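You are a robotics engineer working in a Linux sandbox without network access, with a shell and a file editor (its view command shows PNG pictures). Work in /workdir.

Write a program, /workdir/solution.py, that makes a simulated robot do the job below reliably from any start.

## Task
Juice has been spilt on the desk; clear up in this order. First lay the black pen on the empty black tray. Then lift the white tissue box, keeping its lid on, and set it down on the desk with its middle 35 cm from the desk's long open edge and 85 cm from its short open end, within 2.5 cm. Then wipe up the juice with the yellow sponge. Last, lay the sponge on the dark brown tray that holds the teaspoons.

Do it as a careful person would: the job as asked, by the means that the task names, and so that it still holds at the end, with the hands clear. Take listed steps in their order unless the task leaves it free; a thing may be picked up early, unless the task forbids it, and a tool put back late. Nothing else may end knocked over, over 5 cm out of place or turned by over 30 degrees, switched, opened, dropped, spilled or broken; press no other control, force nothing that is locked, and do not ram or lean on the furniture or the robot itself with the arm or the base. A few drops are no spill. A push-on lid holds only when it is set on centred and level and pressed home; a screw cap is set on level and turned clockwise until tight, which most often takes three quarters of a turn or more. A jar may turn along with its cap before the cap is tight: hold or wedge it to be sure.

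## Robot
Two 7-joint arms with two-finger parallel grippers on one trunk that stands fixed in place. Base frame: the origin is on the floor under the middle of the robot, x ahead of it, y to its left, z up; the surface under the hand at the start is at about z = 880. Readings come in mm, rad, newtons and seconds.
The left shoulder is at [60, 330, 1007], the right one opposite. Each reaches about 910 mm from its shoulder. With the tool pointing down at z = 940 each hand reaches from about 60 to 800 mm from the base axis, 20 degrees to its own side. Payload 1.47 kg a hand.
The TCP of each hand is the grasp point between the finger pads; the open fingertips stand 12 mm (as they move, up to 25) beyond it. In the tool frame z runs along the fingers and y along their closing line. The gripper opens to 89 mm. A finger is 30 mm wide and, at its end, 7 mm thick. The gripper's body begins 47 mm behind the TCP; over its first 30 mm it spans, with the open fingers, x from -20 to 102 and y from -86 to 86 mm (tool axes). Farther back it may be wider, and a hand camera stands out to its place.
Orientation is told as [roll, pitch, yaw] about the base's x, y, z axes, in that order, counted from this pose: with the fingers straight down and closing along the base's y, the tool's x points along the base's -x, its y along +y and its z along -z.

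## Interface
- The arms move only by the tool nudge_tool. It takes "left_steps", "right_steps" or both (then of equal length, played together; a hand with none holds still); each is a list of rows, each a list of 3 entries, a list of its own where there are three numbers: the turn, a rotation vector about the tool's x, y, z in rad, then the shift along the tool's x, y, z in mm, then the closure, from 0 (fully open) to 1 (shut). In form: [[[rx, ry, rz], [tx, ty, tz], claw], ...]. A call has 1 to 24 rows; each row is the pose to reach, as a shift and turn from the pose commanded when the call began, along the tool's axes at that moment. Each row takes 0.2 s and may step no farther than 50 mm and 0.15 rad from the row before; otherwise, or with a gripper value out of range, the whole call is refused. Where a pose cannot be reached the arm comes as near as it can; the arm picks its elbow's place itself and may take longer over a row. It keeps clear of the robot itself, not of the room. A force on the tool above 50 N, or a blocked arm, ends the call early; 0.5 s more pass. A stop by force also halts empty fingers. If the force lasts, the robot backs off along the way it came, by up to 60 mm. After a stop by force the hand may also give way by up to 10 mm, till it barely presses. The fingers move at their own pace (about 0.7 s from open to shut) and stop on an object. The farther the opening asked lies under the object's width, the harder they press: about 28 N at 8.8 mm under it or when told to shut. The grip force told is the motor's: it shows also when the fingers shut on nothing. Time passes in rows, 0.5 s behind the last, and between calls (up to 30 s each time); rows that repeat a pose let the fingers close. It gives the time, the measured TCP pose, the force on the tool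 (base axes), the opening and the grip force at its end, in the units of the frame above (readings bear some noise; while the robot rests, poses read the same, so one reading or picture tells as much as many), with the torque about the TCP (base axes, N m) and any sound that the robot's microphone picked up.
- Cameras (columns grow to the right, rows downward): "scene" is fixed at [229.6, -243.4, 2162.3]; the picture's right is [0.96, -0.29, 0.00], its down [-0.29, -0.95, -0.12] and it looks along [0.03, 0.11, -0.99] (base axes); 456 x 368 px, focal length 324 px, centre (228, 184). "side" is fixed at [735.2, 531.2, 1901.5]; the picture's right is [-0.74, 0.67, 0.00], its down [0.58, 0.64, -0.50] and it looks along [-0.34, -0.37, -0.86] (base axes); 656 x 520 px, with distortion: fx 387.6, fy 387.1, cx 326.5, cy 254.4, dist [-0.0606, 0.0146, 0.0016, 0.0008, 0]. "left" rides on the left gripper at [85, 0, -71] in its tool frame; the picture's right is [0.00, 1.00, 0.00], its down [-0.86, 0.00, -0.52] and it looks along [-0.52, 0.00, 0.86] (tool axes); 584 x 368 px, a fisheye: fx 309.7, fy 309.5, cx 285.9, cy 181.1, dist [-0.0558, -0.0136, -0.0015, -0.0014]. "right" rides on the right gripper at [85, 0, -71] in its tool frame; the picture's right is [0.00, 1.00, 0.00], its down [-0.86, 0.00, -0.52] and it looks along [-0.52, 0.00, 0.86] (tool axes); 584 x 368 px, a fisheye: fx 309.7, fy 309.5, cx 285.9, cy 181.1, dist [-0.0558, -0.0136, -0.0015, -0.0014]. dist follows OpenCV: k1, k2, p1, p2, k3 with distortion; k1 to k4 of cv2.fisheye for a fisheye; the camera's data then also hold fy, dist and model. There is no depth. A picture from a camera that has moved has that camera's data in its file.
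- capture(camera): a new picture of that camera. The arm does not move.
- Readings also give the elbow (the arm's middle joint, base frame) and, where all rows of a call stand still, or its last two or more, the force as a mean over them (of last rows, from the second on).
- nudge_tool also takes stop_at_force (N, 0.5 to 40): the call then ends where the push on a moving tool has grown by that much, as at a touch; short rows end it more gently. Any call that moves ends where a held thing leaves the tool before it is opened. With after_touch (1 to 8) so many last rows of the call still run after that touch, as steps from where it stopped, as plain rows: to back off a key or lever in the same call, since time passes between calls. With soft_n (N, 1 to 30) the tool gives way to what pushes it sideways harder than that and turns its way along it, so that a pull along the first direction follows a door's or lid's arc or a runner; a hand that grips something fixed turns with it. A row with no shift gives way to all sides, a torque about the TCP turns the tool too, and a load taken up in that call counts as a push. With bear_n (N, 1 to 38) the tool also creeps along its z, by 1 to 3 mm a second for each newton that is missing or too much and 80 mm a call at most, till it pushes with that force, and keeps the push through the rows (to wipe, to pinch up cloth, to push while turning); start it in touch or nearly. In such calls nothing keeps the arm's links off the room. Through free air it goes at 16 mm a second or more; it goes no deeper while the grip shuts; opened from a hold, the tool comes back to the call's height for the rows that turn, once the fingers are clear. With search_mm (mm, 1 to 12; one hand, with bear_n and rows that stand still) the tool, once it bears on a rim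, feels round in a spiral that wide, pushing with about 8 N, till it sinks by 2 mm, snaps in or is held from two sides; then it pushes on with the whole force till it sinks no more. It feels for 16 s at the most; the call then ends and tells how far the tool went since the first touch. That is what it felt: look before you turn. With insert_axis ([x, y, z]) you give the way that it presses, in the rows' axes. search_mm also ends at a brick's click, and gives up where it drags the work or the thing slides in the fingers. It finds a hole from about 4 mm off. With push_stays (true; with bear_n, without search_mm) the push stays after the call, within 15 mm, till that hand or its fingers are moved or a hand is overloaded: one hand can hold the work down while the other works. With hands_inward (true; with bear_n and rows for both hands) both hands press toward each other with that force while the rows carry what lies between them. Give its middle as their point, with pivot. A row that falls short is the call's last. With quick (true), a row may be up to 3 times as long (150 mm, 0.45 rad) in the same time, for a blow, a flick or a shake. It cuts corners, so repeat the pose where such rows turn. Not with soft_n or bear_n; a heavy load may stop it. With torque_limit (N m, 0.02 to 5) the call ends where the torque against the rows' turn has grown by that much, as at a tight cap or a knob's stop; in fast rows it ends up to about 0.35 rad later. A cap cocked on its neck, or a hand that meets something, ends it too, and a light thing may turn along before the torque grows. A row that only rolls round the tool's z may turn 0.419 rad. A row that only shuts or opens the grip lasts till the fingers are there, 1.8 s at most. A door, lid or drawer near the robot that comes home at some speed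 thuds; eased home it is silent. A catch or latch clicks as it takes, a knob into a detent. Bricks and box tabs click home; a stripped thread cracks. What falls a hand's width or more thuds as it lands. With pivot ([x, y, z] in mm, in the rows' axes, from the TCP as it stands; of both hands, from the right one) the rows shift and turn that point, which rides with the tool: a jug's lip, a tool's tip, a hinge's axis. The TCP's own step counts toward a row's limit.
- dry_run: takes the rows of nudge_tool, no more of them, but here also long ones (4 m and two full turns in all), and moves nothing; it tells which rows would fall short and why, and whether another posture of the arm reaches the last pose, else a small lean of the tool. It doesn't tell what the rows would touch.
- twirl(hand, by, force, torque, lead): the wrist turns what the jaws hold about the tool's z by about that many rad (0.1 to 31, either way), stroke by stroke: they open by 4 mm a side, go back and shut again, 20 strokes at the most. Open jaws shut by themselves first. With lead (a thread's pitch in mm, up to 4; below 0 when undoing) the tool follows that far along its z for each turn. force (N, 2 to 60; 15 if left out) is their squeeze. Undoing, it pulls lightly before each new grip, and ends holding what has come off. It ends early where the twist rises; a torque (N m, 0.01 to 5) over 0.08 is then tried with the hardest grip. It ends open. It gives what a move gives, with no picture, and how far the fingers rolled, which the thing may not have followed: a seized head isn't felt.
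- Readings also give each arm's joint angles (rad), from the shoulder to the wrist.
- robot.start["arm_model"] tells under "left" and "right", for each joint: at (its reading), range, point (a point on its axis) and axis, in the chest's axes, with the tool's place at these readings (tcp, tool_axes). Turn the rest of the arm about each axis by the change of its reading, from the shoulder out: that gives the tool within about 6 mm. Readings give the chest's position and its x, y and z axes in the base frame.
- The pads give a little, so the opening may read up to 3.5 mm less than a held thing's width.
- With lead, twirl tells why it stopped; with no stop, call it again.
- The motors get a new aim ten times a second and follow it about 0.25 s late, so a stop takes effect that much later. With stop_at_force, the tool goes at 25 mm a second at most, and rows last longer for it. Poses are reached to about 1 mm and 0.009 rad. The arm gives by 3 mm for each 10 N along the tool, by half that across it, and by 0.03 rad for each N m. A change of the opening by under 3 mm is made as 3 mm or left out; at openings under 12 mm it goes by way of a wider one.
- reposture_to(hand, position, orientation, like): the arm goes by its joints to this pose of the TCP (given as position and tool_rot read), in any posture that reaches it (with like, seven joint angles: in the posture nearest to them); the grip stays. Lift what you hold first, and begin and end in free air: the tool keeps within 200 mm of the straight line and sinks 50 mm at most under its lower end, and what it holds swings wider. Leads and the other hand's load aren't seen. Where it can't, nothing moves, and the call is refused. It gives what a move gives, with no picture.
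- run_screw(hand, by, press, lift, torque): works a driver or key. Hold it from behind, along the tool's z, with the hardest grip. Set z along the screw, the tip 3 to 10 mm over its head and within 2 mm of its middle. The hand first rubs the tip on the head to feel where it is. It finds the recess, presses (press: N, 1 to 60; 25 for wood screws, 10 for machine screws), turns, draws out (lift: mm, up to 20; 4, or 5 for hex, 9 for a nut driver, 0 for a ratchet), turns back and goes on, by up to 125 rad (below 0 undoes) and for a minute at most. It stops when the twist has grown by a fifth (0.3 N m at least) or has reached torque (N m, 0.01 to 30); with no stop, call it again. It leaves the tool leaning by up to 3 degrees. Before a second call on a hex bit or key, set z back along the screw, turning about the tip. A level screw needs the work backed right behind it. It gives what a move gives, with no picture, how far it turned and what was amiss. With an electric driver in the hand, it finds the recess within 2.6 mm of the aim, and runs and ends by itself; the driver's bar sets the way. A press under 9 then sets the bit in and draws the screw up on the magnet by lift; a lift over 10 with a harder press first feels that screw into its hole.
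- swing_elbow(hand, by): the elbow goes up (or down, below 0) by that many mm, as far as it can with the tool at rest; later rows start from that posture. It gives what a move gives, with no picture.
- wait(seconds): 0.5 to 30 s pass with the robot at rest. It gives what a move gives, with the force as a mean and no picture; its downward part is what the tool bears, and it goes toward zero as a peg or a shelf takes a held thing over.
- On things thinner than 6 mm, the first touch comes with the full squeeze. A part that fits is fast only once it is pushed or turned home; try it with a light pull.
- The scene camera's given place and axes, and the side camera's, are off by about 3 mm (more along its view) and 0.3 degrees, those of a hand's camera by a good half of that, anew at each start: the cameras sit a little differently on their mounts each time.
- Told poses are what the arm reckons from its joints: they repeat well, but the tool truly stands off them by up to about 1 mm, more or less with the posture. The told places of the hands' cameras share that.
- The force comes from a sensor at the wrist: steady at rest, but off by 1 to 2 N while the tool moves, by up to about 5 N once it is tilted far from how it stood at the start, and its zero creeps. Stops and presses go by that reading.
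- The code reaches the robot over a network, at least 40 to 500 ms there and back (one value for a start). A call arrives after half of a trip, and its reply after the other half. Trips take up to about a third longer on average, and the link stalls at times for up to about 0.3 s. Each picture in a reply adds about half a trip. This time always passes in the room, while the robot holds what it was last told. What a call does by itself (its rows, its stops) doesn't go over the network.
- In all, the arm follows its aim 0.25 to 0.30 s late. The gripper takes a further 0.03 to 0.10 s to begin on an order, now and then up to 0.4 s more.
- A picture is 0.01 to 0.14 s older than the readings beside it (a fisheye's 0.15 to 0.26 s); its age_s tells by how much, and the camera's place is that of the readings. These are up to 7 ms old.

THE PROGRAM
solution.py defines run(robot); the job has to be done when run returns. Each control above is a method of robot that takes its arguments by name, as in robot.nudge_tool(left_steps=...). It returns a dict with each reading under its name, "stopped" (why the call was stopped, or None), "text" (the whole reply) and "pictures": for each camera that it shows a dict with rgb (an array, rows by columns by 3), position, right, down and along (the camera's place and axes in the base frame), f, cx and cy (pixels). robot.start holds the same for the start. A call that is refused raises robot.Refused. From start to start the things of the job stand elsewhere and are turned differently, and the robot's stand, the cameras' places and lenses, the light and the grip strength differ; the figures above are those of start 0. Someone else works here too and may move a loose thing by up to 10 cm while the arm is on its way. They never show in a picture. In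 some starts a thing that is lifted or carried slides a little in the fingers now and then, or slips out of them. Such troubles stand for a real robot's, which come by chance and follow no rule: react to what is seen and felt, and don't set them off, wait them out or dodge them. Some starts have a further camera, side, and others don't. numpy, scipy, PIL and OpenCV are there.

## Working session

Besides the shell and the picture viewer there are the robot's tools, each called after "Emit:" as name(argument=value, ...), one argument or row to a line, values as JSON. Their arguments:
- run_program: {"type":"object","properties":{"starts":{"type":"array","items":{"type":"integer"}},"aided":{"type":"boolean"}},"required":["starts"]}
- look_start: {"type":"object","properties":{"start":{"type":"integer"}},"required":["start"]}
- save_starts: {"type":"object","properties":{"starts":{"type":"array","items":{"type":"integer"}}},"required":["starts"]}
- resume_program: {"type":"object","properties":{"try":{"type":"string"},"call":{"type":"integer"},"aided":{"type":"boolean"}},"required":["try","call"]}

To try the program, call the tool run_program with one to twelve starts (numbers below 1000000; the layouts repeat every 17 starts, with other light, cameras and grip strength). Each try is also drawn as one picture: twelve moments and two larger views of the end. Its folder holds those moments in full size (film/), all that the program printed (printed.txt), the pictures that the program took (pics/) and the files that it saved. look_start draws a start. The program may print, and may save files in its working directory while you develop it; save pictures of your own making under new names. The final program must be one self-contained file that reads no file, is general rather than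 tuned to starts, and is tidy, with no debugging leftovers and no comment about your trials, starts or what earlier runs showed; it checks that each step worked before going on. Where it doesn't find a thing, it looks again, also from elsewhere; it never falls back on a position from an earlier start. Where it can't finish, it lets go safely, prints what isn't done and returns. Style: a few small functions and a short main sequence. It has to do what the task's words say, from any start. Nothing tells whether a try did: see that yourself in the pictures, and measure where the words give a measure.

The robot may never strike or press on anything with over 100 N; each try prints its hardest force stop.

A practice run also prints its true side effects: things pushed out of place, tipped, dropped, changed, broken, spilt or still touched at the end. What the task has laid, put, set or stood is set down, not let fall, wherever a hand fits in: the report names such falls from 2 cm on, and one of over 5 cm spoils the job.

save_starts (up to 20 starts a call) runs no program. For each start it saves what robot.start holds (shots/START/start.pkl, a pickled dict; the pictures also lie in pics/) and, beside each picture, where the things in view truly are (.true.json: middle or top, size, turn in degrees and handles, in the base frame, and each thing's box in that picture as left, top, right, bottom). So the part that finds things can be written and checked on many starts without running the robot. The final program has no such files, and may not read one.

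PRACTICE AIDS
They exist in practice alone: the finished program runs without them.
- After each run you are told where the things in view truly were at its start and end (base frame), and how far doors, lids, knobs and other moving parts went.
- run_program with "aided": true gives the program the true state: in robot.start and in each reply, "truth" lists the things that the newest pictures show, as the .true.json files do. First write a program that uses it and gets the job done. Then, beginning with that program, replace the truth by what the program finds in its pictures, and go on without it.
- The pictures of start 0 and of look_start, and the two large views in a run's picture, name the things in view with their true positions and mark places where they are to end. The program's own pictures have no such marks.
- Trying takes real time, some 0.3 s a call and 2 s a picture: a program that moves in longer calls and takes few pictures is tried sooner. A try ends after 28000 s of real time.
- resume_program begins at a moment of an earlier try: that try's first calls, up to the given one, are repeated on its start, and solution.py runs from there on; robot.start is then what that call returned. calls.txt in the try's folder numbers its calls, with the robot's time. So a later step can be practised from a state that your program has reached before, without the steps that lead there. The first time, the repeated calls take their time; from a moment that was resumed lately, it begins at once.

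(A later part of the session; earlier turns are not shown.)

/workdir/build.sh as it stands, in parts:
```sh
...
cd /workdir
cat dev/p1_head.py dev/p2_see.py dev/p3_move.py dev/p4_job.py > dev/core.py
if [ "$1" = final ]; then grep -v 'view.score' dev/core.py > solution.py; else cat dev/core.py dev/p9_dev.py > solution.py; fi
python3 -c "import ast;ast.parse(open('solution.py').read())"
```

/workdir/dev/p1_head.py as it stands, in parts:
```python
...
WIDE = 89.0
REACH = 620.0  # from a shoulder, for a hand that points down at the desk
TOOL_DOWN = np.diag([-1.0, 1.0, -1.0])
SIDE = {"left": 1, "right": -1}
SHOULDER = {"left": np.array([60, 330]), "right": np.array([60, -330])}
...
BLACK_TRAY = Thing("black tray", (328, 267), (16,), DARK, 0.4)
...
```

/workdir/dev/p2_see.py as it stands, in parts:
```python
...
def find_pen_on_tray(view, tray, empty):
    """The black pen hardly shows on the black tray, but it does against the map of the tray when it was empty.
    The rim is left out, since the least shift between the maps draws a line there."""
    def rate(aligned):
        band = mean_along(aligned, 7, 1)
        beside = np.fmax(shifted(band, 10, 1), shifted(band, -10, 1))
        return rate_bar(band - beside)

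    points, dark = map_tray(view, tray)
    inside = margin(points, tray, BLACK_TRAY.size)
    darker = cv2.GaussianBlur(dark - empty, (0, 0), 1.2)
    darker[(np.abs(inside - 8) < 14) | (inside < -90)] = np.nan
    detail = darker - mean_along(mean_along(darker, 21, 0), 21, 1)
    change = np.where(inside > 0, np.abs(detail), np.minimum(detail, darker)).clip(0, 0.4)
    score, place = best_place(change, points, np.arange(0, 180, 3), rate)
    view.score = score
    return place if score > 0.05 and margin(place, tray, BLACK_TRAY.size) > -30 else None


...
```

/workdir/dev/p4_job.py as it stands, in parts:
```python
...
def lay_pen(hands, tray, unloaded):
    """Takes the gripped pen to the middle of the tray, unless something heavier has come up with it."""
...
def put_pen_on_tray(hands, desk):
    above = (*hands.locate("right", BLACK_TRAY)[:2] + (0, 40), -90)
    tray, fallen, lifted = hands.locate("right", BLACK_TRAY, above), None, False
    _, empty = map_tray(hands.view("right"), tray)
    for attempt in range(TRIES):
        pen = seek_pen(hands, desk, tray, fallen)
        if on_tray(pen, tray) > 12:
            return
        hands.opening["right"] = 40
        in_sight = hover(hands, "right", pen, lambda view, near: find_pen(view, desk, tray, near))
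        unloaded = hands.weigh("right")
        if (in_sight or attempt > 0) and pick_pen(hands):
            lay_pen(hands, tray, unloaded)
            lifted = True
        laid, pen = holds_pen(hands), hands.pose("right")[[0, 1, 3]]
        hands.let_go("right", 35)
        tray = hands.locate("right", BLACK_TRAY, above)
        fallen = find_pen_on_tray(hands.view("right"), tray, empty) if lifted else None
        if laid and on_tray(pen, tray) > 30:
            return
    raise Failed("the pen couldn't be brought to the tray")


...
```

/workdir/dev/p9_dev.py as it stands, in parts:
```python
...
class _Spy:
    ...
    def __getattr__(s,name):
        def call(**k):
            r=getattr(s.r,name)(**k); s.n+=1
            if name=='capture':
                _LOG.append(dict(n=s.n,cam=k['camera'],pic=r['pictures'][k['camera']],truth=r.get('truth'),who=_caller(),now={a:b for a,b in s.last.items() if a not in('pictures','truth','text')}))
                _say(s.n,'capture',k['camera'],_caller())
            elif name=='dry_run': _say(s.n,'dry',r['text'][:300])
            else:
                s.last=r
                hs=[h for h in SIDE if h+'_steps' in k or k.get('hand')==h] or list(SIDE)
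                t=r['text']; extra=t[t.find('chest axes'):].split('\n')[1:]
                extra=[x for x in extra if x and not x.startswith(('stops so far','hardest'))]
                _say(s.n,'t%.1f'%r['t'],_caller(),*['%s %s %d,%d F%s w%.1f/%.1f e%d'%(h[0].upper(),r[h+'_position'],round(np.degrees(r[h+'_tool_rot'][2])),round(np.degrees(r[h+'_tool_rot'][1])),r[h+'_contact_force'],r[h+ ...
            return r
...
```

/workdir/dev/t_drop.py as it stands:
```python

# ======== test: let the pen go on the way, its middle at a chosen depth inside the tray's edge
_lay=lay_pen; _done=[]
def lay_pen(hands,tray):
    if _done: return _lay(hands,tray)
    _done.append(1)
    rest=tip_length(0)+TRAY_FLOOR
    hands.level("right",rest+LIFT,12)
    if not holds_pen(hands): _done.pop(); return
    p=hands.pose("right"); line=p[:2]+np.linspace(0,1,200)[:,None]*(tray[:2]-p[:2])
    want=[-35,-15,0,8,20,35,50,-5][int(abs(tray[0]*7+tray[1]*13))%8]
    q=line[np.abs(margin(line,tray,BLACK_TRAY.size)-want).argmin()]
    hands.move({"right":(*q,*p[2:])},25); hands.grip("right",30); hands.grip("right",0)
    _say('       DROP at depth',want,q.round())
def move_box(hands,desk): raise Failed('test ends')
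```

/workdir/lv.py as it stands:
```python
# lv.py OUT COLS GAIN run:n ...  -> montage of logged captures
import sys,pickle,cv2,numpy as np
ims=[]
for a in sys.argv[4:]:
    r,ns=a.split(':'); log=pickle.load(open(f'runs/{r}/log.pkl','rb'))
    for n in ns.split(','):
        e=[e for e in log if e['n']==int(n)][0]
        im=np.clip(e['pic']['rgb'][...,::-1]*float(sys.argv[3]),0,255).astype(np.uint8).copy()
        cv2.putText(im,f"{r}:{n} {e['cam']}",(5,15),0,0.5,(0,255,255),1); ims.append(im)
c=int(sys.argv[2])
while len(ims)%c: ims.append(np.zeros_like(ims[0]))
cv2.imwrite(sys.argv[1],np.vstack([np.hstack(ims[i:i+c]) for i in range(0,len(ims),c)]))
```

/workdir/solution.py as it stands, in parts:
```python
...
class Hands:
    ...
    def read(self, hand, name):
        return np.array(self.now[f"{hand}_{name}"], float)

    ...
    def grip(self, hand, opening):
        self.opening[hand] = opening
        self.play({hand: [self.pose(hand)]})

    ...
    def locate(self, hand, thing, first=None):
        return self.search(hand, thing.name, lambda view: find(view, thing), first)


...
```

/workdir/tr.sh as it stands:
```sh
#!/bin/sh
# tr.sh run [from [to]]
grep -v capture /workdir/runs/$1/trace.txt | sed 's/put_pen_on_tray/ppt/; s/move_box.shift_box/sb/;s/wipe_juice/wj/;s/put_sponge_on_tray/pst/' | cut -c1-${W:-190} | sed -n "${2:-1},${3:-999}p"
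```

View /workdir/pics/c17.png

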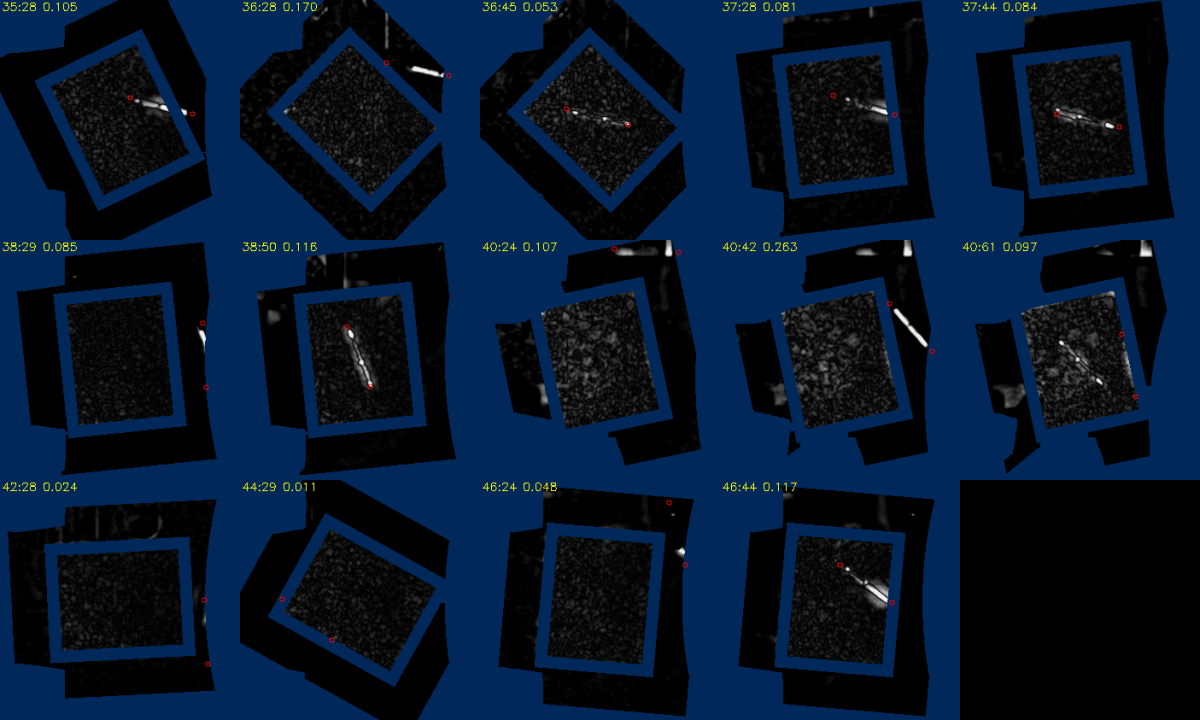

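```bash
cd /workdir && W=150 ./tr.sh 013_start40 | grep -E 'go_high|black tray' | sed -n '3,14p'; python3 lv.py pics/a.png 2 1.3 013_start40:10,61
```

```text
6 t10.9 ppt/go_high R [370.6, -300.2, 1245.8] -15,15 F[0.1, 0.1, -0.2] w88.8/0.0 e1289 
       find [481.4, -634.0, 12.0] score 0.968 black tray true [482.0, -641.0, 884.0] -168.0
8 t14.8 ppt/go_high R [453.8, -546.7, 1244.4] -70,15 F[0.7, 0.3, -0.6] w88.8/0.0 e1228 
       find [480.6, -640.8, 12.0] score 0.994 black tray true [482.0, -641.0, 884.0] -168.0
11 t19.1 ppt/seek_pen/go_high R [369.3, -299.3, 1244.3] -15,15 F[0.4, 0.7, -0.3] w88.8/0.0 e1278 
23 t44.2 ppt/go_high R [466.9, -601.0, 1230.3] -93,14 F[0.5, 0.1, -0.5] w88.4/0.0 e1220 
       find [481.3, -642.0, 12.0] score 0.995 black tray true [482.0, -641.0, 884.0] -168.0
25 t49.1 ppt/seek_pen/go_high R [369.4, -299.7, 1244.6] -15,15 F[0.2, 0.0, -0.3] w88.8/0.1 e1256 
41 t79.7 ppt/go_high R [473.5, -615.5, 1216.5] -96,13 F[0.3, 0.0, -0.8] w88.8/0.1 e1219 
       find [479.8, -641.6, 12.0] score 0.994 black tray true [482.0, -641.0, 884.0] -168.0
60 t111.3 ppt/go_high R [481.2, -636.0, 1204.8] -99,12 F[0.7, 0.3, -0.6] w88.4/0.1 e1210 
       find [478.1, -640.3, 12.0] score 0.993 black tray true [482.0, -641.0, 884.0] -168.0
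```

View /workdir/pics/a.png

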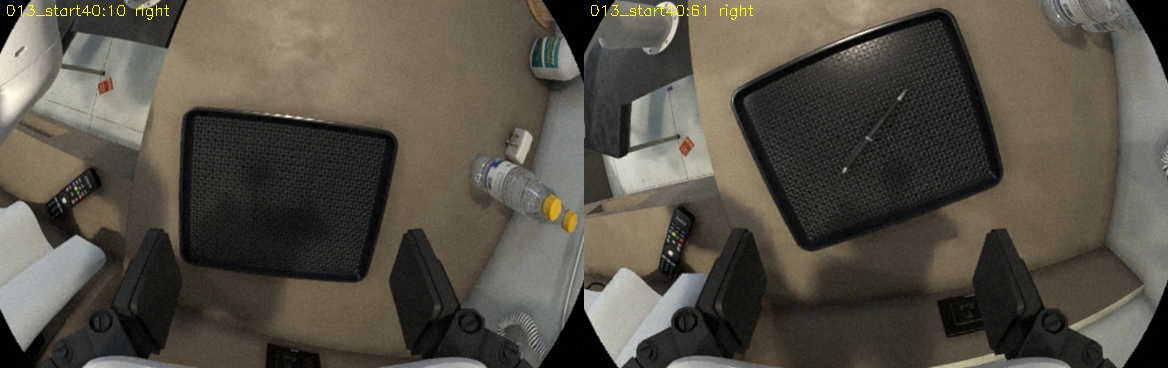

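```bash
cd /workdir && python3 - <<'EOF'
p='dev/p2_see.py'; s=open(p).read()
s=s.replace("(inside < -90)]","(inside < -50)]").replace("score > 0.05 and margin","score > 0.035 and margin")
open(p,'w').write(s)
p='dev/p4_job.py'; s=open(p).read()
s=s.replace('''    above = (*hands.locate("right", BLACK_TRAY)[:2] + (0, 40), -90)
''','''    way = hands.locate("right", BLACK_TRAY)[:2] + (0, 40) - SHOULDER["right"]
    above = (*SHOULDER["right"] + way * min(1, HIGH_REACH / np.linalg.norm(way)), -90)
''')
open(p,'w').write(s)
p='dev/p1_head.py'; s=open(p).read()
s=s.replace("REACH = 620.0  # from a shoulder, for a hand that points down at the desk","REACH, HIGH_REACH = 620.0, 420.0  # from a shoulder, for a hand that points down at the desk and from high up")
open(p,'w').write(s)
p='dev/p9_dev.py'; s=open(p).read()
s=s.replace("hs=[h for h in SIDE if h+'_steps' in k or k.get('hand')==h] or list(SIDE)","hs=[h for h in SIDE if h+'_steps' in k or k.get('hand')==h] or ['right']")
open(p,'w').write(s)
p='dev/t_drop.py'; s=open(p).read()
s=s.replace("def lay_pen(hands,tray):","def lay_pen(hands,tray,u):").replace("_lay(hands,tray)","_lay(hands,tray,u)")
s=s.replace("want=[-35,-15,0,8,20,35,50,-5]","want=[25,12,0,8,20,35,50,15]").replace('hands.grip("right",30)','hands.grip("right",40)')
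open(p,'w').write(s)
EOF
./build.sh && cat dev/t_drop.py >> solution.py
```

```text
(no output)
```

Emit:
run_program(
  starts=[35,42,44,46,40,47,48,49],
  aided=true,
)

```text
start 35: the program ran to its end; ended at 86 s after 52 calls; force stops 0; side effects: none; picture: runs/014_start35/film.png
truly, at the start (base frame, mm): pen middle [351.0, -161.0, 885.0], turned 83.0 degrees; black tray top [466.0, -502.0, 884.0], turned 27.0 degrees; tissue box middle [410.0, 0.0, 907.0], turned 180.0 degrees; desk top top [591.0, -78.0, 880.0], turned 180.0 degrees; sponge middle [400.0, 300.0, 895.0]; brown tray top [715.0, 240.0, 884.0], turned 180.0 degrees; tissue box lid middle [410.0, 0.0, 935.0], turned 180.0 degrees; tissue middle [410.0, 0.0, 930.0], its own corners [[505.0, 46.0, 930.0], [315.0, 46.0, 930.0], [315.0, -46.0, 930.0], [505.0, -46.0, 930.0]], 100% lying open
truly, at the end (base frame, mm): pen middle [471.0, -493.0, 890.0], turned 84.0 degrees; black tray top [466.0, -502.0, 884.0], turned 27.0 degrees; tissue box middle [410.0, 0.0, 907.0], turned 180.0 degrees; desk top top [591.0, -78.0, 880.0], turned 180.0 degrees; sponge middle [400.0, 300.0, 895.0]; brown tray top [715.0, 240.0, 884.0], turned 180.0 degrees; kettle lid middle [681.0, 564.0, 1095.0], turned to -0.0 degrees (shut 0.0, open 82.0); serving tray middle [466.0, -502.0, 889.0], turned 27.0 degrees; kettle switch middle [584.0, 512.0, 918.0], turned to 0.0 degrees (shut 0.0, open 14.0); tissue box lid middle [410.0, 0.0, 935.0], turned 180.0 degrees; tissue middle [410.0, 0.0, 930.0], its own corners [[505.0, 46.0, 930.0], [315.0, 46.0, 930.0], [315.0, -46.0, 930.0], [505.0, -46.0, 930.0]], 100% lying open
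truly, parts that move: kettle lid turns from 0 (shut) to 82 (open) degrees: -0 at the start, -0 to -0 on the way, -0 at the end; kettle switch turns from 0 (shut) to 14 (open) degrees: 0 at the start, 0 to 0 on the way, 0 at the end; socket switch turns from -7 (shut) to 7 (open) degrees: -7 at the start, -7 to -7 on the way, -7 at the end
Stopped: test ends. Not done: tissue box to its place, wiping up the juice, sponge onto the brown tray.

start 42: the program ran to its end; ended at 87 s after 52 calls; force stops 0; side effects: none; picture: runs/014_start42/film.png
truly, at the start (base frame, mm): pen middle [253.0, -133.0, 885.0], turned 142.0 degrees; black tray top [299.0, -368.0, 884.0], turned 92.0 degrees; tissue box middle [360.0, 0.0, 907.0], turned 180.0 degrees; desk top top [541.0, -78.0, 880.0], turned 180.0 degrees; sponge middle [350.0, 300.0, 895.0]; brown tray top [665.0, 240.0, 884.0], turned 180.0 degrees; tissue box lid middle [360.0, 0.0, 935.0], turned 180.0 degrees; tissue middle [360.0, 0.0, 930.0], its own corners [[455.0, 46.0, 930.0], [265.0, 46.0, 930.0], [265.0, -46.0, 930.0], [455.0, -46.0, 930.0]], 100% lying open; teaspoon middle [653.0, 240.0, 891.0], turned -90.0 degrees; tea tray middle [665.0, 240.0, 889.0], turned 180.0 degrees; serving tray middle [299.0, -368.0, 889.0], turned 92.0 degrees; teaspoon middle [685.0, 240.0, 891.0], turned -90.0 degrees
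truly, at the end (base frame, mm): pen middle [296.0, -363.0, 888.0], turned 150.0 degrees; black tray top [299.0, -368.0, 884.0], turned 92.0 degrees; tissue box middle [360.0, 0.0, 907.0], turned 180.0 degrees; desk top top [541.0, -78.0, 880.0], turned 180.0 degrees; sponge middle [350.0, 300.0, 895.0]; brown tray top [665.0, 240.0, 884.0], turned 180.0 degrees; serving tray middle [299.0, -368.0, 889.0], turned 92.0 degrees; kettle lid middle [631.0, 564.0, 1095.0], turned to -0.0 degrees (shut 0.0, open 82.0); kettle switch middle [534.0, 512.0, 918.0], turned to 0.0 degrees (shut 0.0, open 14.0); lid middle [750.0, -420.0, 1090.0], turned 180.0 degrees; tissue box lid middle [360.0, 0.0, 935.0], turned 180.0 degrees; kettle middle [630.0, 536.0, 994.0], turned -90.0 degrees; tissue middle [360.0, 0.0, 930.0], its own corners [[455.0, 46.0, 930.0], [265.0, 46.0, 930.0], [265.0, -46.0, 930.0], [455.0, -46.0, 930.0]], 100% lying open
truly, parts that move: kettle lid turns from 0 (shut) to 82 (open) degrees: -0 at the start, -0 to -0 on the way, -0 at the end; kettle switch turns from 0 (shut) to 14 (open) degrees: 0 at the start, 0 to 0 on the way, 0 at the end
Stopped: test ends. Not done: tissue box to its place, wiping up the juice, sponge onto the brown tray.

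start 44: the program ran to its end; ended at 107 s after 54 calls; force stops 0; side effects: none; picture: runs/014_start44/film.png
truly, at the start (base frame, mm): pen middle [349.0, -252.0, 885.0], turned 1.0 degrees; black tray top [420.0, -510.0, 884.0], turned 61.0 degrees; tissue box middle [410.0, -50.0, 907.0], turned 180.0 degrees; desk top top [591.0, -128.0, 880.0], turned 180.0 degrees; sponge middle [400.0, 250.0, 895.0]; brown tray top [715.0, 190.0, 884.0], turned 180.0 degrees; tissue box lid middle [410.0, -50.0, 935.0], turned 180.0 degrees; tissue middle [410.0, -50.0, 930.0], its own corners [[505.0, -4.0, 930.0], [315.0, -4.0, 930.0], [315.0, -96.0, 930.0], [505.0, -96.0, 930.0]], 100% lying open; teaspoon middle [703.0, 190.0, 891.0], turned -90.0 degrees; serving tray middle [420.0, -510.0, 889.0], turned 61.0 degrees; tea tray middle [715.0, 190.0, 889.0], turned 180.0 degrees; teaspoon middle [735.0, 190.0, 891.0], turned -90.0 degrees
truly, at the end (base frame, mm): pen middle [428.0, -510.0, 889.0], turned -4.0 degrees; black tray top [421.0, -511.0, 884.0], turned 61.0 degrees; tissue box middle [410.0, -50.0, 907.0], turned 180.0 degrees; desk top top [591.0, -128.0, 880.0], turned 180.0 degrees; sponge middle [400.0, 250.0, 895.0]; brown tray top [715.0, 190.0, 884.0], turned 180.0 degrees; kettle lid middle [681.0, 514.0, 1095.0], turned to -0.0 degrees (shut 0.0, open 82.0); tissue box lid middle [410.0, -50.0, 935.0], turned 180.0 degrees; tissue middle [410.0, -50.0, 930.0], its own corners [[505.0, -4.0, 930.0], [315.0, -4.0, 930.0], [315.0, -96.0, 930.0], [505.0, -96.0, 930.0]], 100% lying open; kettle switch middle [584.0, 462.0, 918.0], turned to 0.0 degrees (shut 0.0, open 14.0); serving tray middle [421.0, -511.0, 889.0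], turned 61.0 degrees; kettle middle [680.0, 486.0, 994.0], turned -90.0 degrees
truly, parts that move: kettle lid turns from 0 (shut) to 82 (open) degrees: -0 at the start, -0 to -0 on the way, -0 at the end; kettle switch turns from 0 (shut) to 14 (open) degrees: 0 at the start, 0 to 0 on the way, 0 at the end
Stopped: test ends. Not done: tissue box to its place, wiping up the juice, sponge onto the brown tray.

start 46: the program ran to its end; ended at 99 s after 53 calls; force stops 0; side effects: none; picture: runs/014_start46/film.png
truly, at the start (base frame, mm): pen middle [317.0, -234.0, 885.0], turned 68.0 degrees; black tray top [489.0, -466.0, 884.0], turned 175.0 degrees; tissue box middle [410.0, -50.0, 907.0], turned 180.0 degrees; desk top top [591.0, -128.0, 880.0], turned 180.0 degrees; sponge middle [400.0, 250.0, 895.0]; brown tray top [715.0, 190.0, 884.0], turned 180.0 degrees; tissue box lid middle [410.0, -50.0, 935.0], turned 180.0 degrees; tissue middle [410.0, -50.0, 930.0], its own corners [[505.0, -4.0, 930.0], [315.0, -4.0, 930.0], [315.0, -96.0, 930.0], [505.0, -96.0, 930.0]], 100% lying open; serving tray middle [489.0, -466.0, 889.0], turned 175.0 degrees; teaspoon middle [703.0, 190.0, 891.0], turned -90.0 degrees; tea tray middle [715.0, 190.0, 889.0], turned 180.0 degrees
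truly, at the end (base frame, mm): pen middle [491.0, -460.0, 888.0], turned 63.0 degrees; black tray top [489.0, -466.0, 884.0], turned 175.0 degrees; tissue box middle [410.0, -50.0, 907.0], turned 180.0 degrees; desk top top [591.0, -128.0, 880.0], turned 180.0 degrees; sponge middle [400.0, 250.0, 895.0]; brown tray top [715.0, 190.0, 884.0], turned 180.0 degrees; kettle lid middle [681.0, 514.0, 1095.0], turned to -0.0 degrees (shut 0.0, open 82.0); tissue box lid middle [410.0, -50.0, 935.0], turned 180.0 degrees; tissue middle [410.0, -50.0, 930.0], its own corners [[505.0, -4.0, 930.0], [315.0, -4.0, 930.0], [315.0, -96.0, 930.0], [505.0, -96.0, 930.0]], 100% lying open; kettle switch middle [584.0, 462.0, 918.0], turned to 0.0 degrees (shut 0.0, open 14.0); serving tray middle [489.0, -466.0, 889.0], turned 175.0 degrees; kettle middle [680.0, 486.0, 994.0], turned -90.0 degrees
truly, parts that move: kettle lid turns from 0 (shut) to 82 (open) degrees: -0 at the start, -0 to -0 on the way, -0 at the end; kettle switch turns from 0 (shut) to 14 (open) degrees: 0 at the start, 0 to 0 on the way, 0 at the end
Stopped: test ends. Not done: tissue box to its place, wiping up the juice, sponge onto the brown tray.

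start 40: the program ran to its end; ended at 82 s after 41 calls; force stops 0; side effects: none; picture: runs/014_start40/film.png
truly, at the start (base frame, mm): pen middle [290.0, -226.0, 885.0], turned 48.0 degrees; black tray top [482.0, -641.0, 884.0], turned -168.0 degrees; tissue box middle [410.0, -50.0, 907.0], turned 180.0 degrees; desk top top [591.0, -128.0, 880.0], turned 180.0 degrees; sponge middle [400.0, 250.0, 895.0]; brown tray top [715.0, 190.0, 884.0], turned 180.0 degrees; tissue box lid middle [410.0, -50.0, 935.0], turned 180.0 degrees; tissue middle [410.0, -50.0, 930.0], its own corners [[505.0, -4.0, 930.0], [315.0, -4.0, 930.0], [315.0, -96.0, 930.0], [505.0, -96.0, 930.0]], 100% lying open; serving tray middle [482.0, -641.0, 889.0], turned -168.0 degrees; top drawer middle [444.0, -166.0, 702.0], slid to 0.0 (shut 0.0, open 370.0)
truly, at the end (base frame, mm): pen middle [450.0, -573.0, 888.0], turned 44.0 degrees; black tray top [482.0, -641.0, 884.0], turned -168.0 degrees; tissue box middle [410.0, -50.0, 907.0], turned 180.0 degrees; desk top top [591.0, -128.0, 880.0], turned 180.0 degrees; sponge middle [400.0, 250.0, 895.0]; brown tray top [715.0, 190.0, 884.0], turned 180.0 degrees; kettle lid middle [681.0, 514.0, 1095.0], turned to -0.0 degrees (shut 0.0, open 82.0); tissue box lid middle [410.0, -50.0, 935.0], turned 180.0 degrees; tissue middle [410.0, -50.0, 930.0], its own corners [[505.0, -4.0, 930.0], [315.0, -4.0, 930.0], [315.0, -96.0, 930.0], [505.0, -96.0, 930.0]], 100% lying open; kettle switch middle [584.0, 462.0, 918.0], turned to 0.0 degrees (shut 0.0, open 14.0); kettle middle [680.0, 486.0, 994.0], turned -90.0 degrees
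truly, parts that move: top drawer slides from 0 (shut) to 370 (open) mm: 0 at the start, 0 to 0 on the way, 0 at the end; kettle lid turns from 0 (shut) to 82 (open) degrees: -0 at the start, -0 to -0 on the way, -0 at the end; kettle switch turns from 0 (shut) to 14 (open) degrees: 0 at the start, 0 to 0 on the way, 0 at the end; socket switch turns from -7 (shut) to 7 (open) degrees: -7 at the start, -7 to -7 on the way, -7 at the end; spray bottle trigger turns from 0 (shut) to 20 (open) degrees: -0 at the start, -0 to -0 on the way, -0 at the end
Stopped: the pen is nowhere to be seen. Not done: pen onto the black tray, tissue box to its place, wiping up the juice, sponge onto the brown tray.

start 47: the program ran to its end; ended at 90 s after 51 calls; force stops 0; side effects: none; picture: runs/014_start47/film.png
truly, at the start (base frame, mm): pen middle [256.0, -52.0, 885.0], turned -92.0 degrees; black tray top [366.0, -409.0, 884.0], turned -132.0 degrees; tissue box middle [360.0, 100.0, 907.0], turned 180.0 degrees; desk top top [541.0, 22.0, 880.0], turned 180.0 degrees; sponge middle [350.0, 400.0, 895.0]; brown tray top [665.0, 340.0, 884.0], turned 180.0 degrees; tissue box lid middle [360.0, 100.0, 935.0], turned 180.0 degrees; tissue middle [360.0, 100.0, 930.0], its own corners [[455.0, 146.0, 930.0], [265.0, 146.0, 930.0], [265.0, 54.0, 930.0], [455.0, 54.0, 930.0]], 100% lying open; teaspoon middle [653.0, 340.0, 891.0], turned -90.0 degrees; tea tray middle [665.0, 340.0, 889.0], turned 180.0 degrees; serving tray middle [366.0, -409.0, 889.0], turned -132.0 degrees; teaspoon middle [685.0, 340.0, 891.0], turned -90.0 degrees; lid middle [750.0, -320.0, 1090.0], turned 180.0 degrees
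truly, at the end (base frame, mm): pen middle [355.0, -399.0, 890.0], turned -95.0 degrees; black tray top [366.0, -409.0, 884.0], turned -132.0 degrees; tissue box middle [360.0, 100.0, 907.0], turned 180.0 degrees; desk top top [541.0, 22.0, 880.0], turned 180.0 degrees; sponge middle [350.0, 400.0, 895.0]; brown tray top [665.0, 340.0, 884.0], turned 180.0 degrees; serving tray middle [366.0, -409.0, 889.0], turned -132.0 degrees; tissue box lid middle [360.0, 100.0, 935.0], turned 180.0 degrees; tissue middle [360.0, 100.0, 930.0], its own corners [[455.0, 146.0, 930.0], [265.0, 146.0, 930.0], [265.0, 54.0, 930.0], [455.0, 54.0, 930.0]], 100% lying open; lid middle [750.0, -320.0, 1090.0], turned 180.0 degrees; kettle lid middle [631.0, 664.0, 1095.0], turned to -0.0 degrees (shut 0.0, open 82.0)
truly, parts that move: kettle lid turns from 0 (shut) to 82 (open) degrees: -0 at the start, -0 to -0 on the way, -0 at the end; kettle switch turns from 0 (shut) to 14 (open) degrees: 0 at the start, 0 to 0 on the way, 0 at the end; socket switch turns from -7 (shut) to 7 (open) degrees: -7 at the start, -7 to -7 on the way, -7 at the end
Stopped: test ends. Not done: tissue box to its place, wiping up the juice, sponge onto the brown tray.

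start 48: the program ran to its end; ended at 113 s after 61 calls; force stops 0; side effects: none; picture: runs/014_start48/film.png
truly, at the start (base frame, mm): pen middle [261.0, -136.0, 885.0], turned 127.0 degrees; black tray top [351.0, -514.0, 884.0], turned -127.0 degrees; tissue box middle [360.0, 50.0, 907.0], turned 180.0 degrees; desk top top [541.0, -28.0, 880.0], turned 180.0 degrees; sponge middle [350.0, 350.0, 895.0]; brown tray top [665.0, 290.0, 884.0], turned 180.0 degrees; tissue box lid middle [360.0, 50.0, 935.0], turned 180.0 degrees; tissue middle [360.0, 50.0, 930.0], its own corners [[455.0, 96.0, 930.0], [265.0, 96.0, 930.0], [265.0, 4.0, 930.0], [455.0, 4.0, 930.0]], 100% lying open; teaspoon middle [653.0, 290.0, 891.0], turned -90.0 degrees
truly, at the end (base frame, mm): pen middle [365.0, -533.0, 890.0], turned 131.0 degrees; black tray top [352.0, -515.0, 884.0], turned -127.0 degrees; tissue box middle [360.0, 50.0, 907.0], turned 180.0 degrees; desk top top [541.0, -28.0, 880.0], turned 180.0 degrees; sponge middle [350.0, 350.0, 895.0]; brown tray top [665.0, 290.0, 884.0], turned 180.0 degrees; kettle lid middle [631.0, 614.0, 1095.0], turned to -0.0 degrees (shut 0.0, open 82.0); lid middle [750.0, -370.0, 1090.0], turned 180.0 degrees; serving tray middle [352.0, -515.0, 889.0], turned -127.0 degrees; tissue box lid middle [360.0, 50.0, 935.0], turned 180.0 degrees; kettle switch middle [534.0, 562.0, 918.0], turned to 0.0 degrees (shut 0.0, open 14.0); tissue middle [360.0, 50.0, 930.0], its own corners [[455.0, 96.0, 930.0], [265.0, 96.0, 930.0], [265.0, 4.0, 930.0], [455.0, 4.0, 930.0]], 100% lying open
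truly, parts that move: kettle lid turns from 0 (shut) to 82 (open) degrees: -0 at the start, -0 to -0 on the way, -0 at the end; kettle switch turns from 0 (shut) to 14 (open) degrees: 0 at the start, 0 to 0 on the way, 0 at the end; channel down key slides from 0 (shut) to 1 (open) mm: -0 at the start, -0 to -0 on the way, -0 at the end; ok key slides from 0 (shut) to 1 (open) mm: -0 at the start, -0 to -0 on the way, -0 at the end; menu key slides from 0 (shut) to 1 (open) mm: -0 at the start, -0 to -0 on the way, -0 at the end; channel up key slides from 0 (shut) to 1 (open) mm: -0 at the start, -0 to -0 on the way, -0 at the end; volume down key slides from 0 (shut) to 1 (open) mm: -0 at the start, -0 to -0 on the way, -0 at the end; volume up key slides from 0 (shut) to 1 (open) mm: -0 at the start, -0 to -0 on the way, -0 at the end
Stopped: test ends. Not done: tissue box to its place, wiping up the juice, sponge onto the brown tray.

start 49: the program ran to its end; ended at 65 s after 34 calls; force stops 0; side effects: none; picture: runs/014_start49/film.png
truly, at the start (base frame, mm): pen middle [299.0, -225.0, 885.0], turned -150.0 degrees; black tray top [399.0, -484.0, 884.0], turned -88.0 degrees; tissue box middle [410.0, 0.0, 907.0], turned 180.0 degrees; desk top top [591.0, -78.0, 880.0], turned 180.0 degrees; sponge middle [400.0, 300.0, 895.0]; brown tray top [715.0, 240.0, 884.0], turned 180.0 degrees; tissue box lid middle [410.0, 0.0, 935.0], turned 180.0 degrees; tissue middle [410.0, 0.0, 930.0], its own corners [[505.0, 46.0, 930.0], [315.0, 46.0, 930.0], [315.0, -46.0, 930.0], [505.0, -46.0, 930.0]], 100% lying open; serving tray middle [399.0, -484.0, 889.0], turned -88.0 degrees; teaspoon middle [703.0, 240.0, 891.0], turned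 -90.0 degrees
truly, at the end (base frame, mm): pen middle [357.0, -369.0, 889.0], turned -157.0 degrees; black tray top [399.0, -484.0, 884.0], turned -88.0 degrees; tissue box middle [410.0, 0.0, 907.0], turned 180.0 degrees; desk top top [591.0, -78.0, 880.0], turned 180.0 degrees; sponge middle [400.0, 300.0, 895.0]; brown tray top [715.0, 240.0, 884.0], turned 180.0 degrees; serving tray middle [399.0, -484.0, 889.0], turned -88.0 degrees; kettle lid middle [681.0, 564.0, 1095.0], turned to -0.0 degrees (shut 0.0, open 82.0); kettle switch middle [584.0, 512.0, 918.0], turned to 0.0 degrees (shut 0.0, open 14.0); tissue box lid middle [410.0, 0.0, 935.0], turned 180.0 degrees; tissue middle [410.0, 0.0, 930.0], its own corners [[505.0, 46.0, 930.0], [315.0, 46.0, 930.0], [315.0, -46.0, 930.0], [505.0, -46.0, 930.0]], 100% lying open
truly, parts that move: kettle lid turns from 0 (shut) to 82 (open) degrees: -0 at the start, -0 to -0 on the way, -0 at the end; kettle switch turns from 0 (shut) to 14 (open) degrees: 0 at the start, 0 to 0 on the way, 0 at the end
Stopped: test ends. Not done: tissue box to its place, wiping up the juice, sponge onto the brown tray.
```

```bash
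cd /workdir && cat dev/p1_head.py dev/p2_see.py
```

```text
"""Clears up spilt juice: pen onto the black tray, tissue box to its place, juice wiped up,
sponge onto the brown tray. Lengths are in mm and angles in degrees, in the base frame.

A thing's place is (x, y, direction of its long side). A hand's pose is (x, y, z, yaw, pitch);
a positive pitch swings the fingertips toward the side on which the hand's camera sits.
"""
from collections import namedtuple

import cv2
import numpy as np
from scipy.spatial.transform import Rotation

DESK = 880.0
FROM_LONG_EDGE, FROM_SHORT_END = 350.0, 850.0
TRAY_FLOOR = 4.0  # over the desk
LIFT = 40.0  # things are carried low, just clear of the trays' rims
HIGH = DESK + 365  # a hand up here clears all that stands on the desk
SPONGE_GRIP, BOX_GRIP = 33.0, 27.0  # the TCP's height over the desk as it takes them
BOX_SPAN = 146.0  # between the TCPs when the fingertips touch the box's long walls
TRIES = 6

WIDE = 89.0
REACH, HIGH_REACH = 620.0, 420.0  # from a shoulder, for a hand that points down at the desk and from high up
TOOL_DOWN = np.diag([-1.0, 1.0, -1.0])
SIDE = {"left": 1, "right": -1}
SHOULDER = {"left": np.array([60, 330]), "right": np.array([60, -330])}
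# Where each hand looks from when it searches: (x, y, yaw).
LOOKOUTS = {"left": [(370, 340, 25), (480, 170, 90), (330, 130, 10), (380, 470, 60), (300, 380, 90)],
            "right": [(370, -300, -15), (400, -440, -70), (330, -110, -10), (480, -200, -90), (270, -420, -90)]}

# Weights on the logarithms of red, green and blue. Differences of such a mix between
# neighbouring spots depend little on exposure and colour cast.
DARK, WHITE = (-0.5, -0.33, -0.17), (-0.6, 0.3, 1.3)
WARM, RED, YELLOW = (1, 0, -1), (1, -1, 0), (-0.5, 1.5, -1)

# size: outline seen from above; levels: heights over the desk between which it has that outline;
# contrast: how far it stands out from the desk in its colour.
Thing = namedtuple("Thing", "name size levels colour contrast")
BLACK_TRAY = Thing("black tray", (328, 267), (16,), DARK, 0.4)
BROWN_TRAY = Thing("brown tray", (360, 300), (16,), DARK, 0.4)
BOX = Thing("tissue box", (228, 108), (0, 58), WHITE, 0.6)
SPONGE = Thing("sponge", (92, 60), (2, 28), YELLOW, 0.6)


class Failed(Exception):
    """A step of the job can't be finished."""


def unit(angle):
    return np.array([np.cos(np.radians(angle)), np.sin(np.radians(angle))])


def heading(way):
    return np.degrees(np.arctan2(way[1], way[0]))


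def axes(angle):
    """Rows: the direction of that angle and the one to its left."""
    return np.array([unit(angle), unit(angle + 90)])


def nearest_turn(angle, wanted, period=180):
    """The angle that equals the given one modulo the period and lies nearest to the wanted one."""
    return wanted + (angle - wanted + period / 2) % period - period / 2


def same_place(one, other):
    return np.linalg.norm(one[:2] - other[:2]) < 12 and abs(nearest_turn(one[2] - other[2], 0)) < 10


def margin(points, place, size):
    """How far the points lie inside a rectangle (below 0: outside)."""
    local = (np.asarray(points)[..., :2] - place[:2]) @ axes(place[2]).T
    return (np.array(size) / 2 - np.abs(local)).min(axis=-1)


# ---------------------------------------------------------------- seeing

def project(picture, points):
    """Pixels of points in a hand's fisheye picture, and whether they lie within its image circle."""
    rays = points - picture["position"]
    x, y, z = (rays @ picture[axis] for axis in ("right", "down", "along"))
    off_axis = np.hypot(x, y) + 1e-9
    angle = np.arctan2(off_axis, z)
    scale = angle * np.polyval([*picture["dist"][::-1], 1], angle ** 2) / off_axis
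    pixels = np.stack([picture["cx"] + picture["f"] * scale * x,
                       picture["cy"] + picture["fy"] * scale * y], axis=-1)
    return pixels.astype(np.float32), angle < 1.0


def grid(centre, reach, cell, angle=0):
    steps = np.arange(-(reach // cell), reach // cell + 1) * cell
    return centre[:2] + np.dstack(np.meshgrid(steps, steps, indexing="ij")) @ axes(angle)


class View:
    """A hand camera's picture, in which the gripper and what it holds are blanked out."""

    def __init__(self, picture, blocks):
        self.picture = picture
        self.logs = np.log(cv2.GaussianBlur(picture["rgb"].astype(np.float32), (0, 0), 0.8) + 5)
        hidden = np.zeros(self.logs.shape[:2], np.uint8)
        for corners in blocks:
            cv2.fillConvexPoly(hidden, cv2.convexHull(project(picture, corners)[0]).astype(np.int32), 1)
        self.logs[cv2.dilate(hidden, np.ones((7, 7))) > 0] = np.nan
        ahead = picture["along"][:2] * (picture["position"][2] - DESK) * 0.5
        self.centre = picture["position"][:2] + ahead

    def flat(self, colour, points, levels=(0,)):
        """The colour mix over a grid of points, NaN where unseen. With two levels the lesser value
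        counts, which leaves the footprint of an upright thing that stands out in this colour."""
        mix = self.logs @ np.float32(colour)
        maps = []
        for level in levels:
            pixels, inside = project(self.picture, np.dstack([points, np.full(points.shape[:2], DESK + level)]))
            maps.append(np.where(inside, cv2.remap(mix, pixels, None, cv2.INTER_LINEAR, borderValue=np.nan), np.nan))
        return np.min(maps, axis=0)


def shifted(values, by, axis):
    """The map's values from so many cells further along the axis."""
    move = np.float32([[1, 0, -by * axis], [0, 1, -by * (1 - axis)]])
    return cv2.warpAffine(values, move, values.shape[::-1], borderValue=np.nan)


def turned(values, angle):
    """The square map with its first axis laid along that direction."""
    middle = (len(values) - 1) / 2
    turn = cv2.getRotationMatrix2D((middle, middle), -angle, 1)
    return cv2.warpAffine(values, turn, values.shape, borderValue=np.nan)


def rise(values, cells, axis, contrast):
    """How clearly the values step up along an axis, from -1 to 1."""
    return np.tanh((shifted(values, cells, axis) - shifted(values, -cells, axis)) / contrast)


def mean_along(values, cells, axis, least=0.3):
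    """Running mean along an axis over the seen cells; NaN where too few are seen."""
    window = (1, int(cells) | 1) if axis == 0 else (int(cells) | 1, 1)
    seen = cv2.blur(np.isfinite(values).astype(np.float32), window, borderType=cv2.BORDER_CONSTANT)
    total = cv2.blur(np.nan_to_num(values), window, borderType=cv2.BORDER_CONSTANT)
    return np.where(seen > least, total / np.maximum(seen, least), np.nan)


def best_place(values, points, angles, rate):
    """The score and the place at which the rating is highest, with the map turned to each of the angles."""
    centre, best = points.mean(axis=(0, 1)), (-np.inf, None)
    for angle in angles:
        scores = np.nan_to_num(rate(turned(values, angle)))
        index = np.unravel_index(scores.argmax(), scores.shape)
        if scores[index] > best[0]:
            best = (scores[index], np.append(centre + (points[index] - centre) @ axes(angle), angle))
    return best


def rate_outline(values, thing, cell):
    """How well all four sides of the thing's outline stand out around each cell, up to 1."""
    sides = []
    for axis in (0, 1):
        across, along = thing.size[axis], thing.size[1 - axis]
        edges = rise(values, min(8, 0.4 * across) / cell, axis, thing.contrast)
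        edges = mean_along(edges, 0.85 * along / cell, 1 - axis)
        sides += [shifted(edges, -across / 2 / cell, axis), -shifted(edges, across / 2 / cell, axis)]
    sides = np.nan_to_num(sides)
    return 0.7 * sides.mean(axis=0) + 0.3 * sides.min(axis=0)


def find(view, thing, near=None):
    """The thing's place, or None if the view doesn't show it."""
    place, reach = (view.centre, 600) if near is None else (near, 150 + thing.size[0] / 2)
    angles = np.arange(0, 180, 3)
    for cell in (4, 1.5):
        points = grid(place, reach, cell)
        values = view.flat(thing.colour, points, thing.levels)
        score, place = best_place(values, points, angles, lambda aligned: rate_outline(aligned, thing, cell))
        reach, angles = 30 + 0.6 * thing.size[0], place[2] + np.arange(-3, 4)
    view.score = score
    return place if score > 0.55 else None


def rate_bar(signs):
    """The mean of the signs along a pen's length round each cell of 2 mm, less what runs on past its ends."""
    signs = np.nan_to_num(signs)
    stub = mean_along(signs.clip(0), 15, 0)
    return mean_along(signs, 61, 0, 0.95) - np.nan_to_num(shifted(stub, 45, 0) + shifted(stub, -45, 0)) / 2


def find_pen(view, desk, tray, near=None):
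    """The place of the thin dark bar on the bare desk, or None. With near, only that place is checked and trimmed."""
    def rate(dark):
        left, right = shifted(dark, 5, 1), shifted(dark, -5, 1)
        unlike = (np.abs(left - right) - 0.3).clip(0)
        return allowed * rate_bar(np.tanh((dark - np.maximum(left, right) - unlike - 0.1) / 0.3).clip(-0.25))

    points = grid(view.centre, 500, 2) if near is None else grid(near, 130, 2)
    dark, white = cv2.GaussianBlur(view.flat(DARK, points, (7,)), (3, 3), 1), view.flat(WHITE, points)
    bare = (margin(points, tray, BLACK_TRAY.size) < -3) & ((points - desk[:2]) @ unit(desk[2]) > -2)
    if near is None:
        bare &= np.linalg.norm(points - SHOULDER["right"], axis=2) < REACH
        bare &= white < np.nanmedian(white[bare]) + 0.65
        angles, allowed = np.arange(0, 180, 3), True
    else:
        angles, allowed = near[2] + np.arange(-8, 9, 2), np.linalg.norm(points - near[:2], axis=2) < 16
    score, place = best_place(np.where(bare, dark, np.nan), points, angles, rate)
    view.score = score
    return place if score > 0.32 else None


def map_tray(view, tray):
    points = grid(tray, 280, 2)
    return points, view.flat(DARK, points, (8,))


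def find_pen_on_tray(view, tray, empty):
    """The black pen hardly shows on the black tray, but it does against the map of the tray when it was empty.
    The rim is left out, since the least shift between the maps draws a line there."""
    def rate(aligned):
        band = mean_along(aligned, 7, 1)
        beside = np.fmax(shifted(band, 10, 1), shifted(band, -10, 1))
        return rate_bar(band - beside)

    points, dark = map_tray(view, tray)
    inside = margin(points, tray, BLACK_TRAY.size)
    darker = cv2.GaussianBlur(dark - empty, (0, 0), 1.2)
    darker[(np.abs(inside - 8) < 14) | (inside < -50)] = np.nan
    detail = darker - mean_along(mean_along(darker, 21, 0), 21, 1)
    change = np.where(inside > 0, np.abs(detail), np.minimum(detail, darker)).clip(0, 0.4)
    score, place = best_place(change, points, np.arange(0, 180, 3), rate)
    view.score = score
    return place if score > 0.035 and margin(place, tray, BLACK_TRAY.size) > -30 else None


def find_edge(view, angles=np.arange(-20, 20.1, 0.5)):
    """A point on the desk's long edge with the direction that leads from it into the desk, or None.
    The desk is warmer in colour than the floor and the robot's stand."""
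    def rate_rows(warm):
        scores = np.zeros_like(warm)
        scores[:, len(warm) // 2] = 2 * np.nansum(rise(warm, 3, 0, 0.2), axis=1)
        return scores

    points = grid(view.centre, 650, 2)
    length, edge = best_place(view.flat(WARM, points), points, angles, rate_rows)
    view.score = length
    return edge if length > 200 else None


def find_corner(view):
    """Where the desk's long edge meets its open end, with the direction into the desk, or None."""
    edge = find_edge(view)
    if edge is None:
        return None
    points = grid(edge, 650, 2, edge[2])[325:425]
    warm = view.flat(WARM, points)[5:]
    drop = np.nan_to_num(-rise(warm, 3, 1, 0.2))
    lasting = sum(np.nan_to_num(np.tanh((shifted(warm, -3, 1) - shifted(warm, far, 1)) / 0.2)) for far in (20, 40))
    ends = np.minimum(drop, lasting)[:20].mean(axis=0) + drop.mean(axis=0)
    view.score = ends.max()
    return np.append(points[0, ends.argmax()], edge[2]) if ends.max() > 0.7 else None


def orange_patches(view, centre, reach, least):
    """The patches that are redder than the desk by that much: (points, redness, cut off by the view's border)."""
    points = grid(centre, reach, 2)
    red, yellow, dark = (cv2.GaussianBlur(view.flat(colour, points), (0, 0), 1) for colour in (RED, YELLOW, DARK))
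    red, yellow, dark = (values - np.nanmedian(values) for values in (red, yellow, dark))
    _, labels = cv2.connectedComponents(np.uint8((red > least) & (yellow > -0.05) & (yellow < 0.6) & (dark < 0.6)))
    border = cv2.dilate(np.uint8(np.isnan(red)), np.ones((5, 5))) > 0
    patches = [labels == label for label in np.flatnonzero(np.bincount(labels.ravel()) > 10) if label]
    return [(points[patch], np.median(red[patch]), border[patch].any()) for patch in patches]


def find_juice(view):
    """Points that cover the puddle, or None. Cork coasters are paler than juice, and round."""
    best = (0.17, None)
    for points, redness, cut in orange_patches(view, view.centre, 450, 0.11):
        area, radius = 4 * len(points), cv2.minEnclosingCircle(np.float32(points))[1]
        rank = redness - 0.06 * (area > 0.82 * np.pi * radius ** 2)
        if area > 1000 and not cut and rank > best[0]:
            best = (rank, points)
    view.score = best[0]
    return best[1]


def find_brown_tray(view):
    """The brown tray's place and the place on it where least lies in the sponge's way, or None."""
    tray = find(view, BROWN_TRAY)
    if tray is None:
        return None
    points = grid(tray, 200, 2, tray[2])
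    dark = view.flat(DARK, points, (8,))
    detail = np.abs(cv2.GaussianBlur(dark, (0, 0), 1.5) - cv2.GaussianBlur(dark, (0, 0), 5))
    cost = cv2.blur(np.nan_to_num(detail, nan=0.3), (55, 55)) + 1e-4 * np.linalg.norm(points, axis=2)
    cost[margin(points, tray, BROWN_TRAY.size) < 80] = np.inf
    return tray, np.append(points[np.unravel_index(cost.argmin(), cost.shape)], tray[2] + 90)
```

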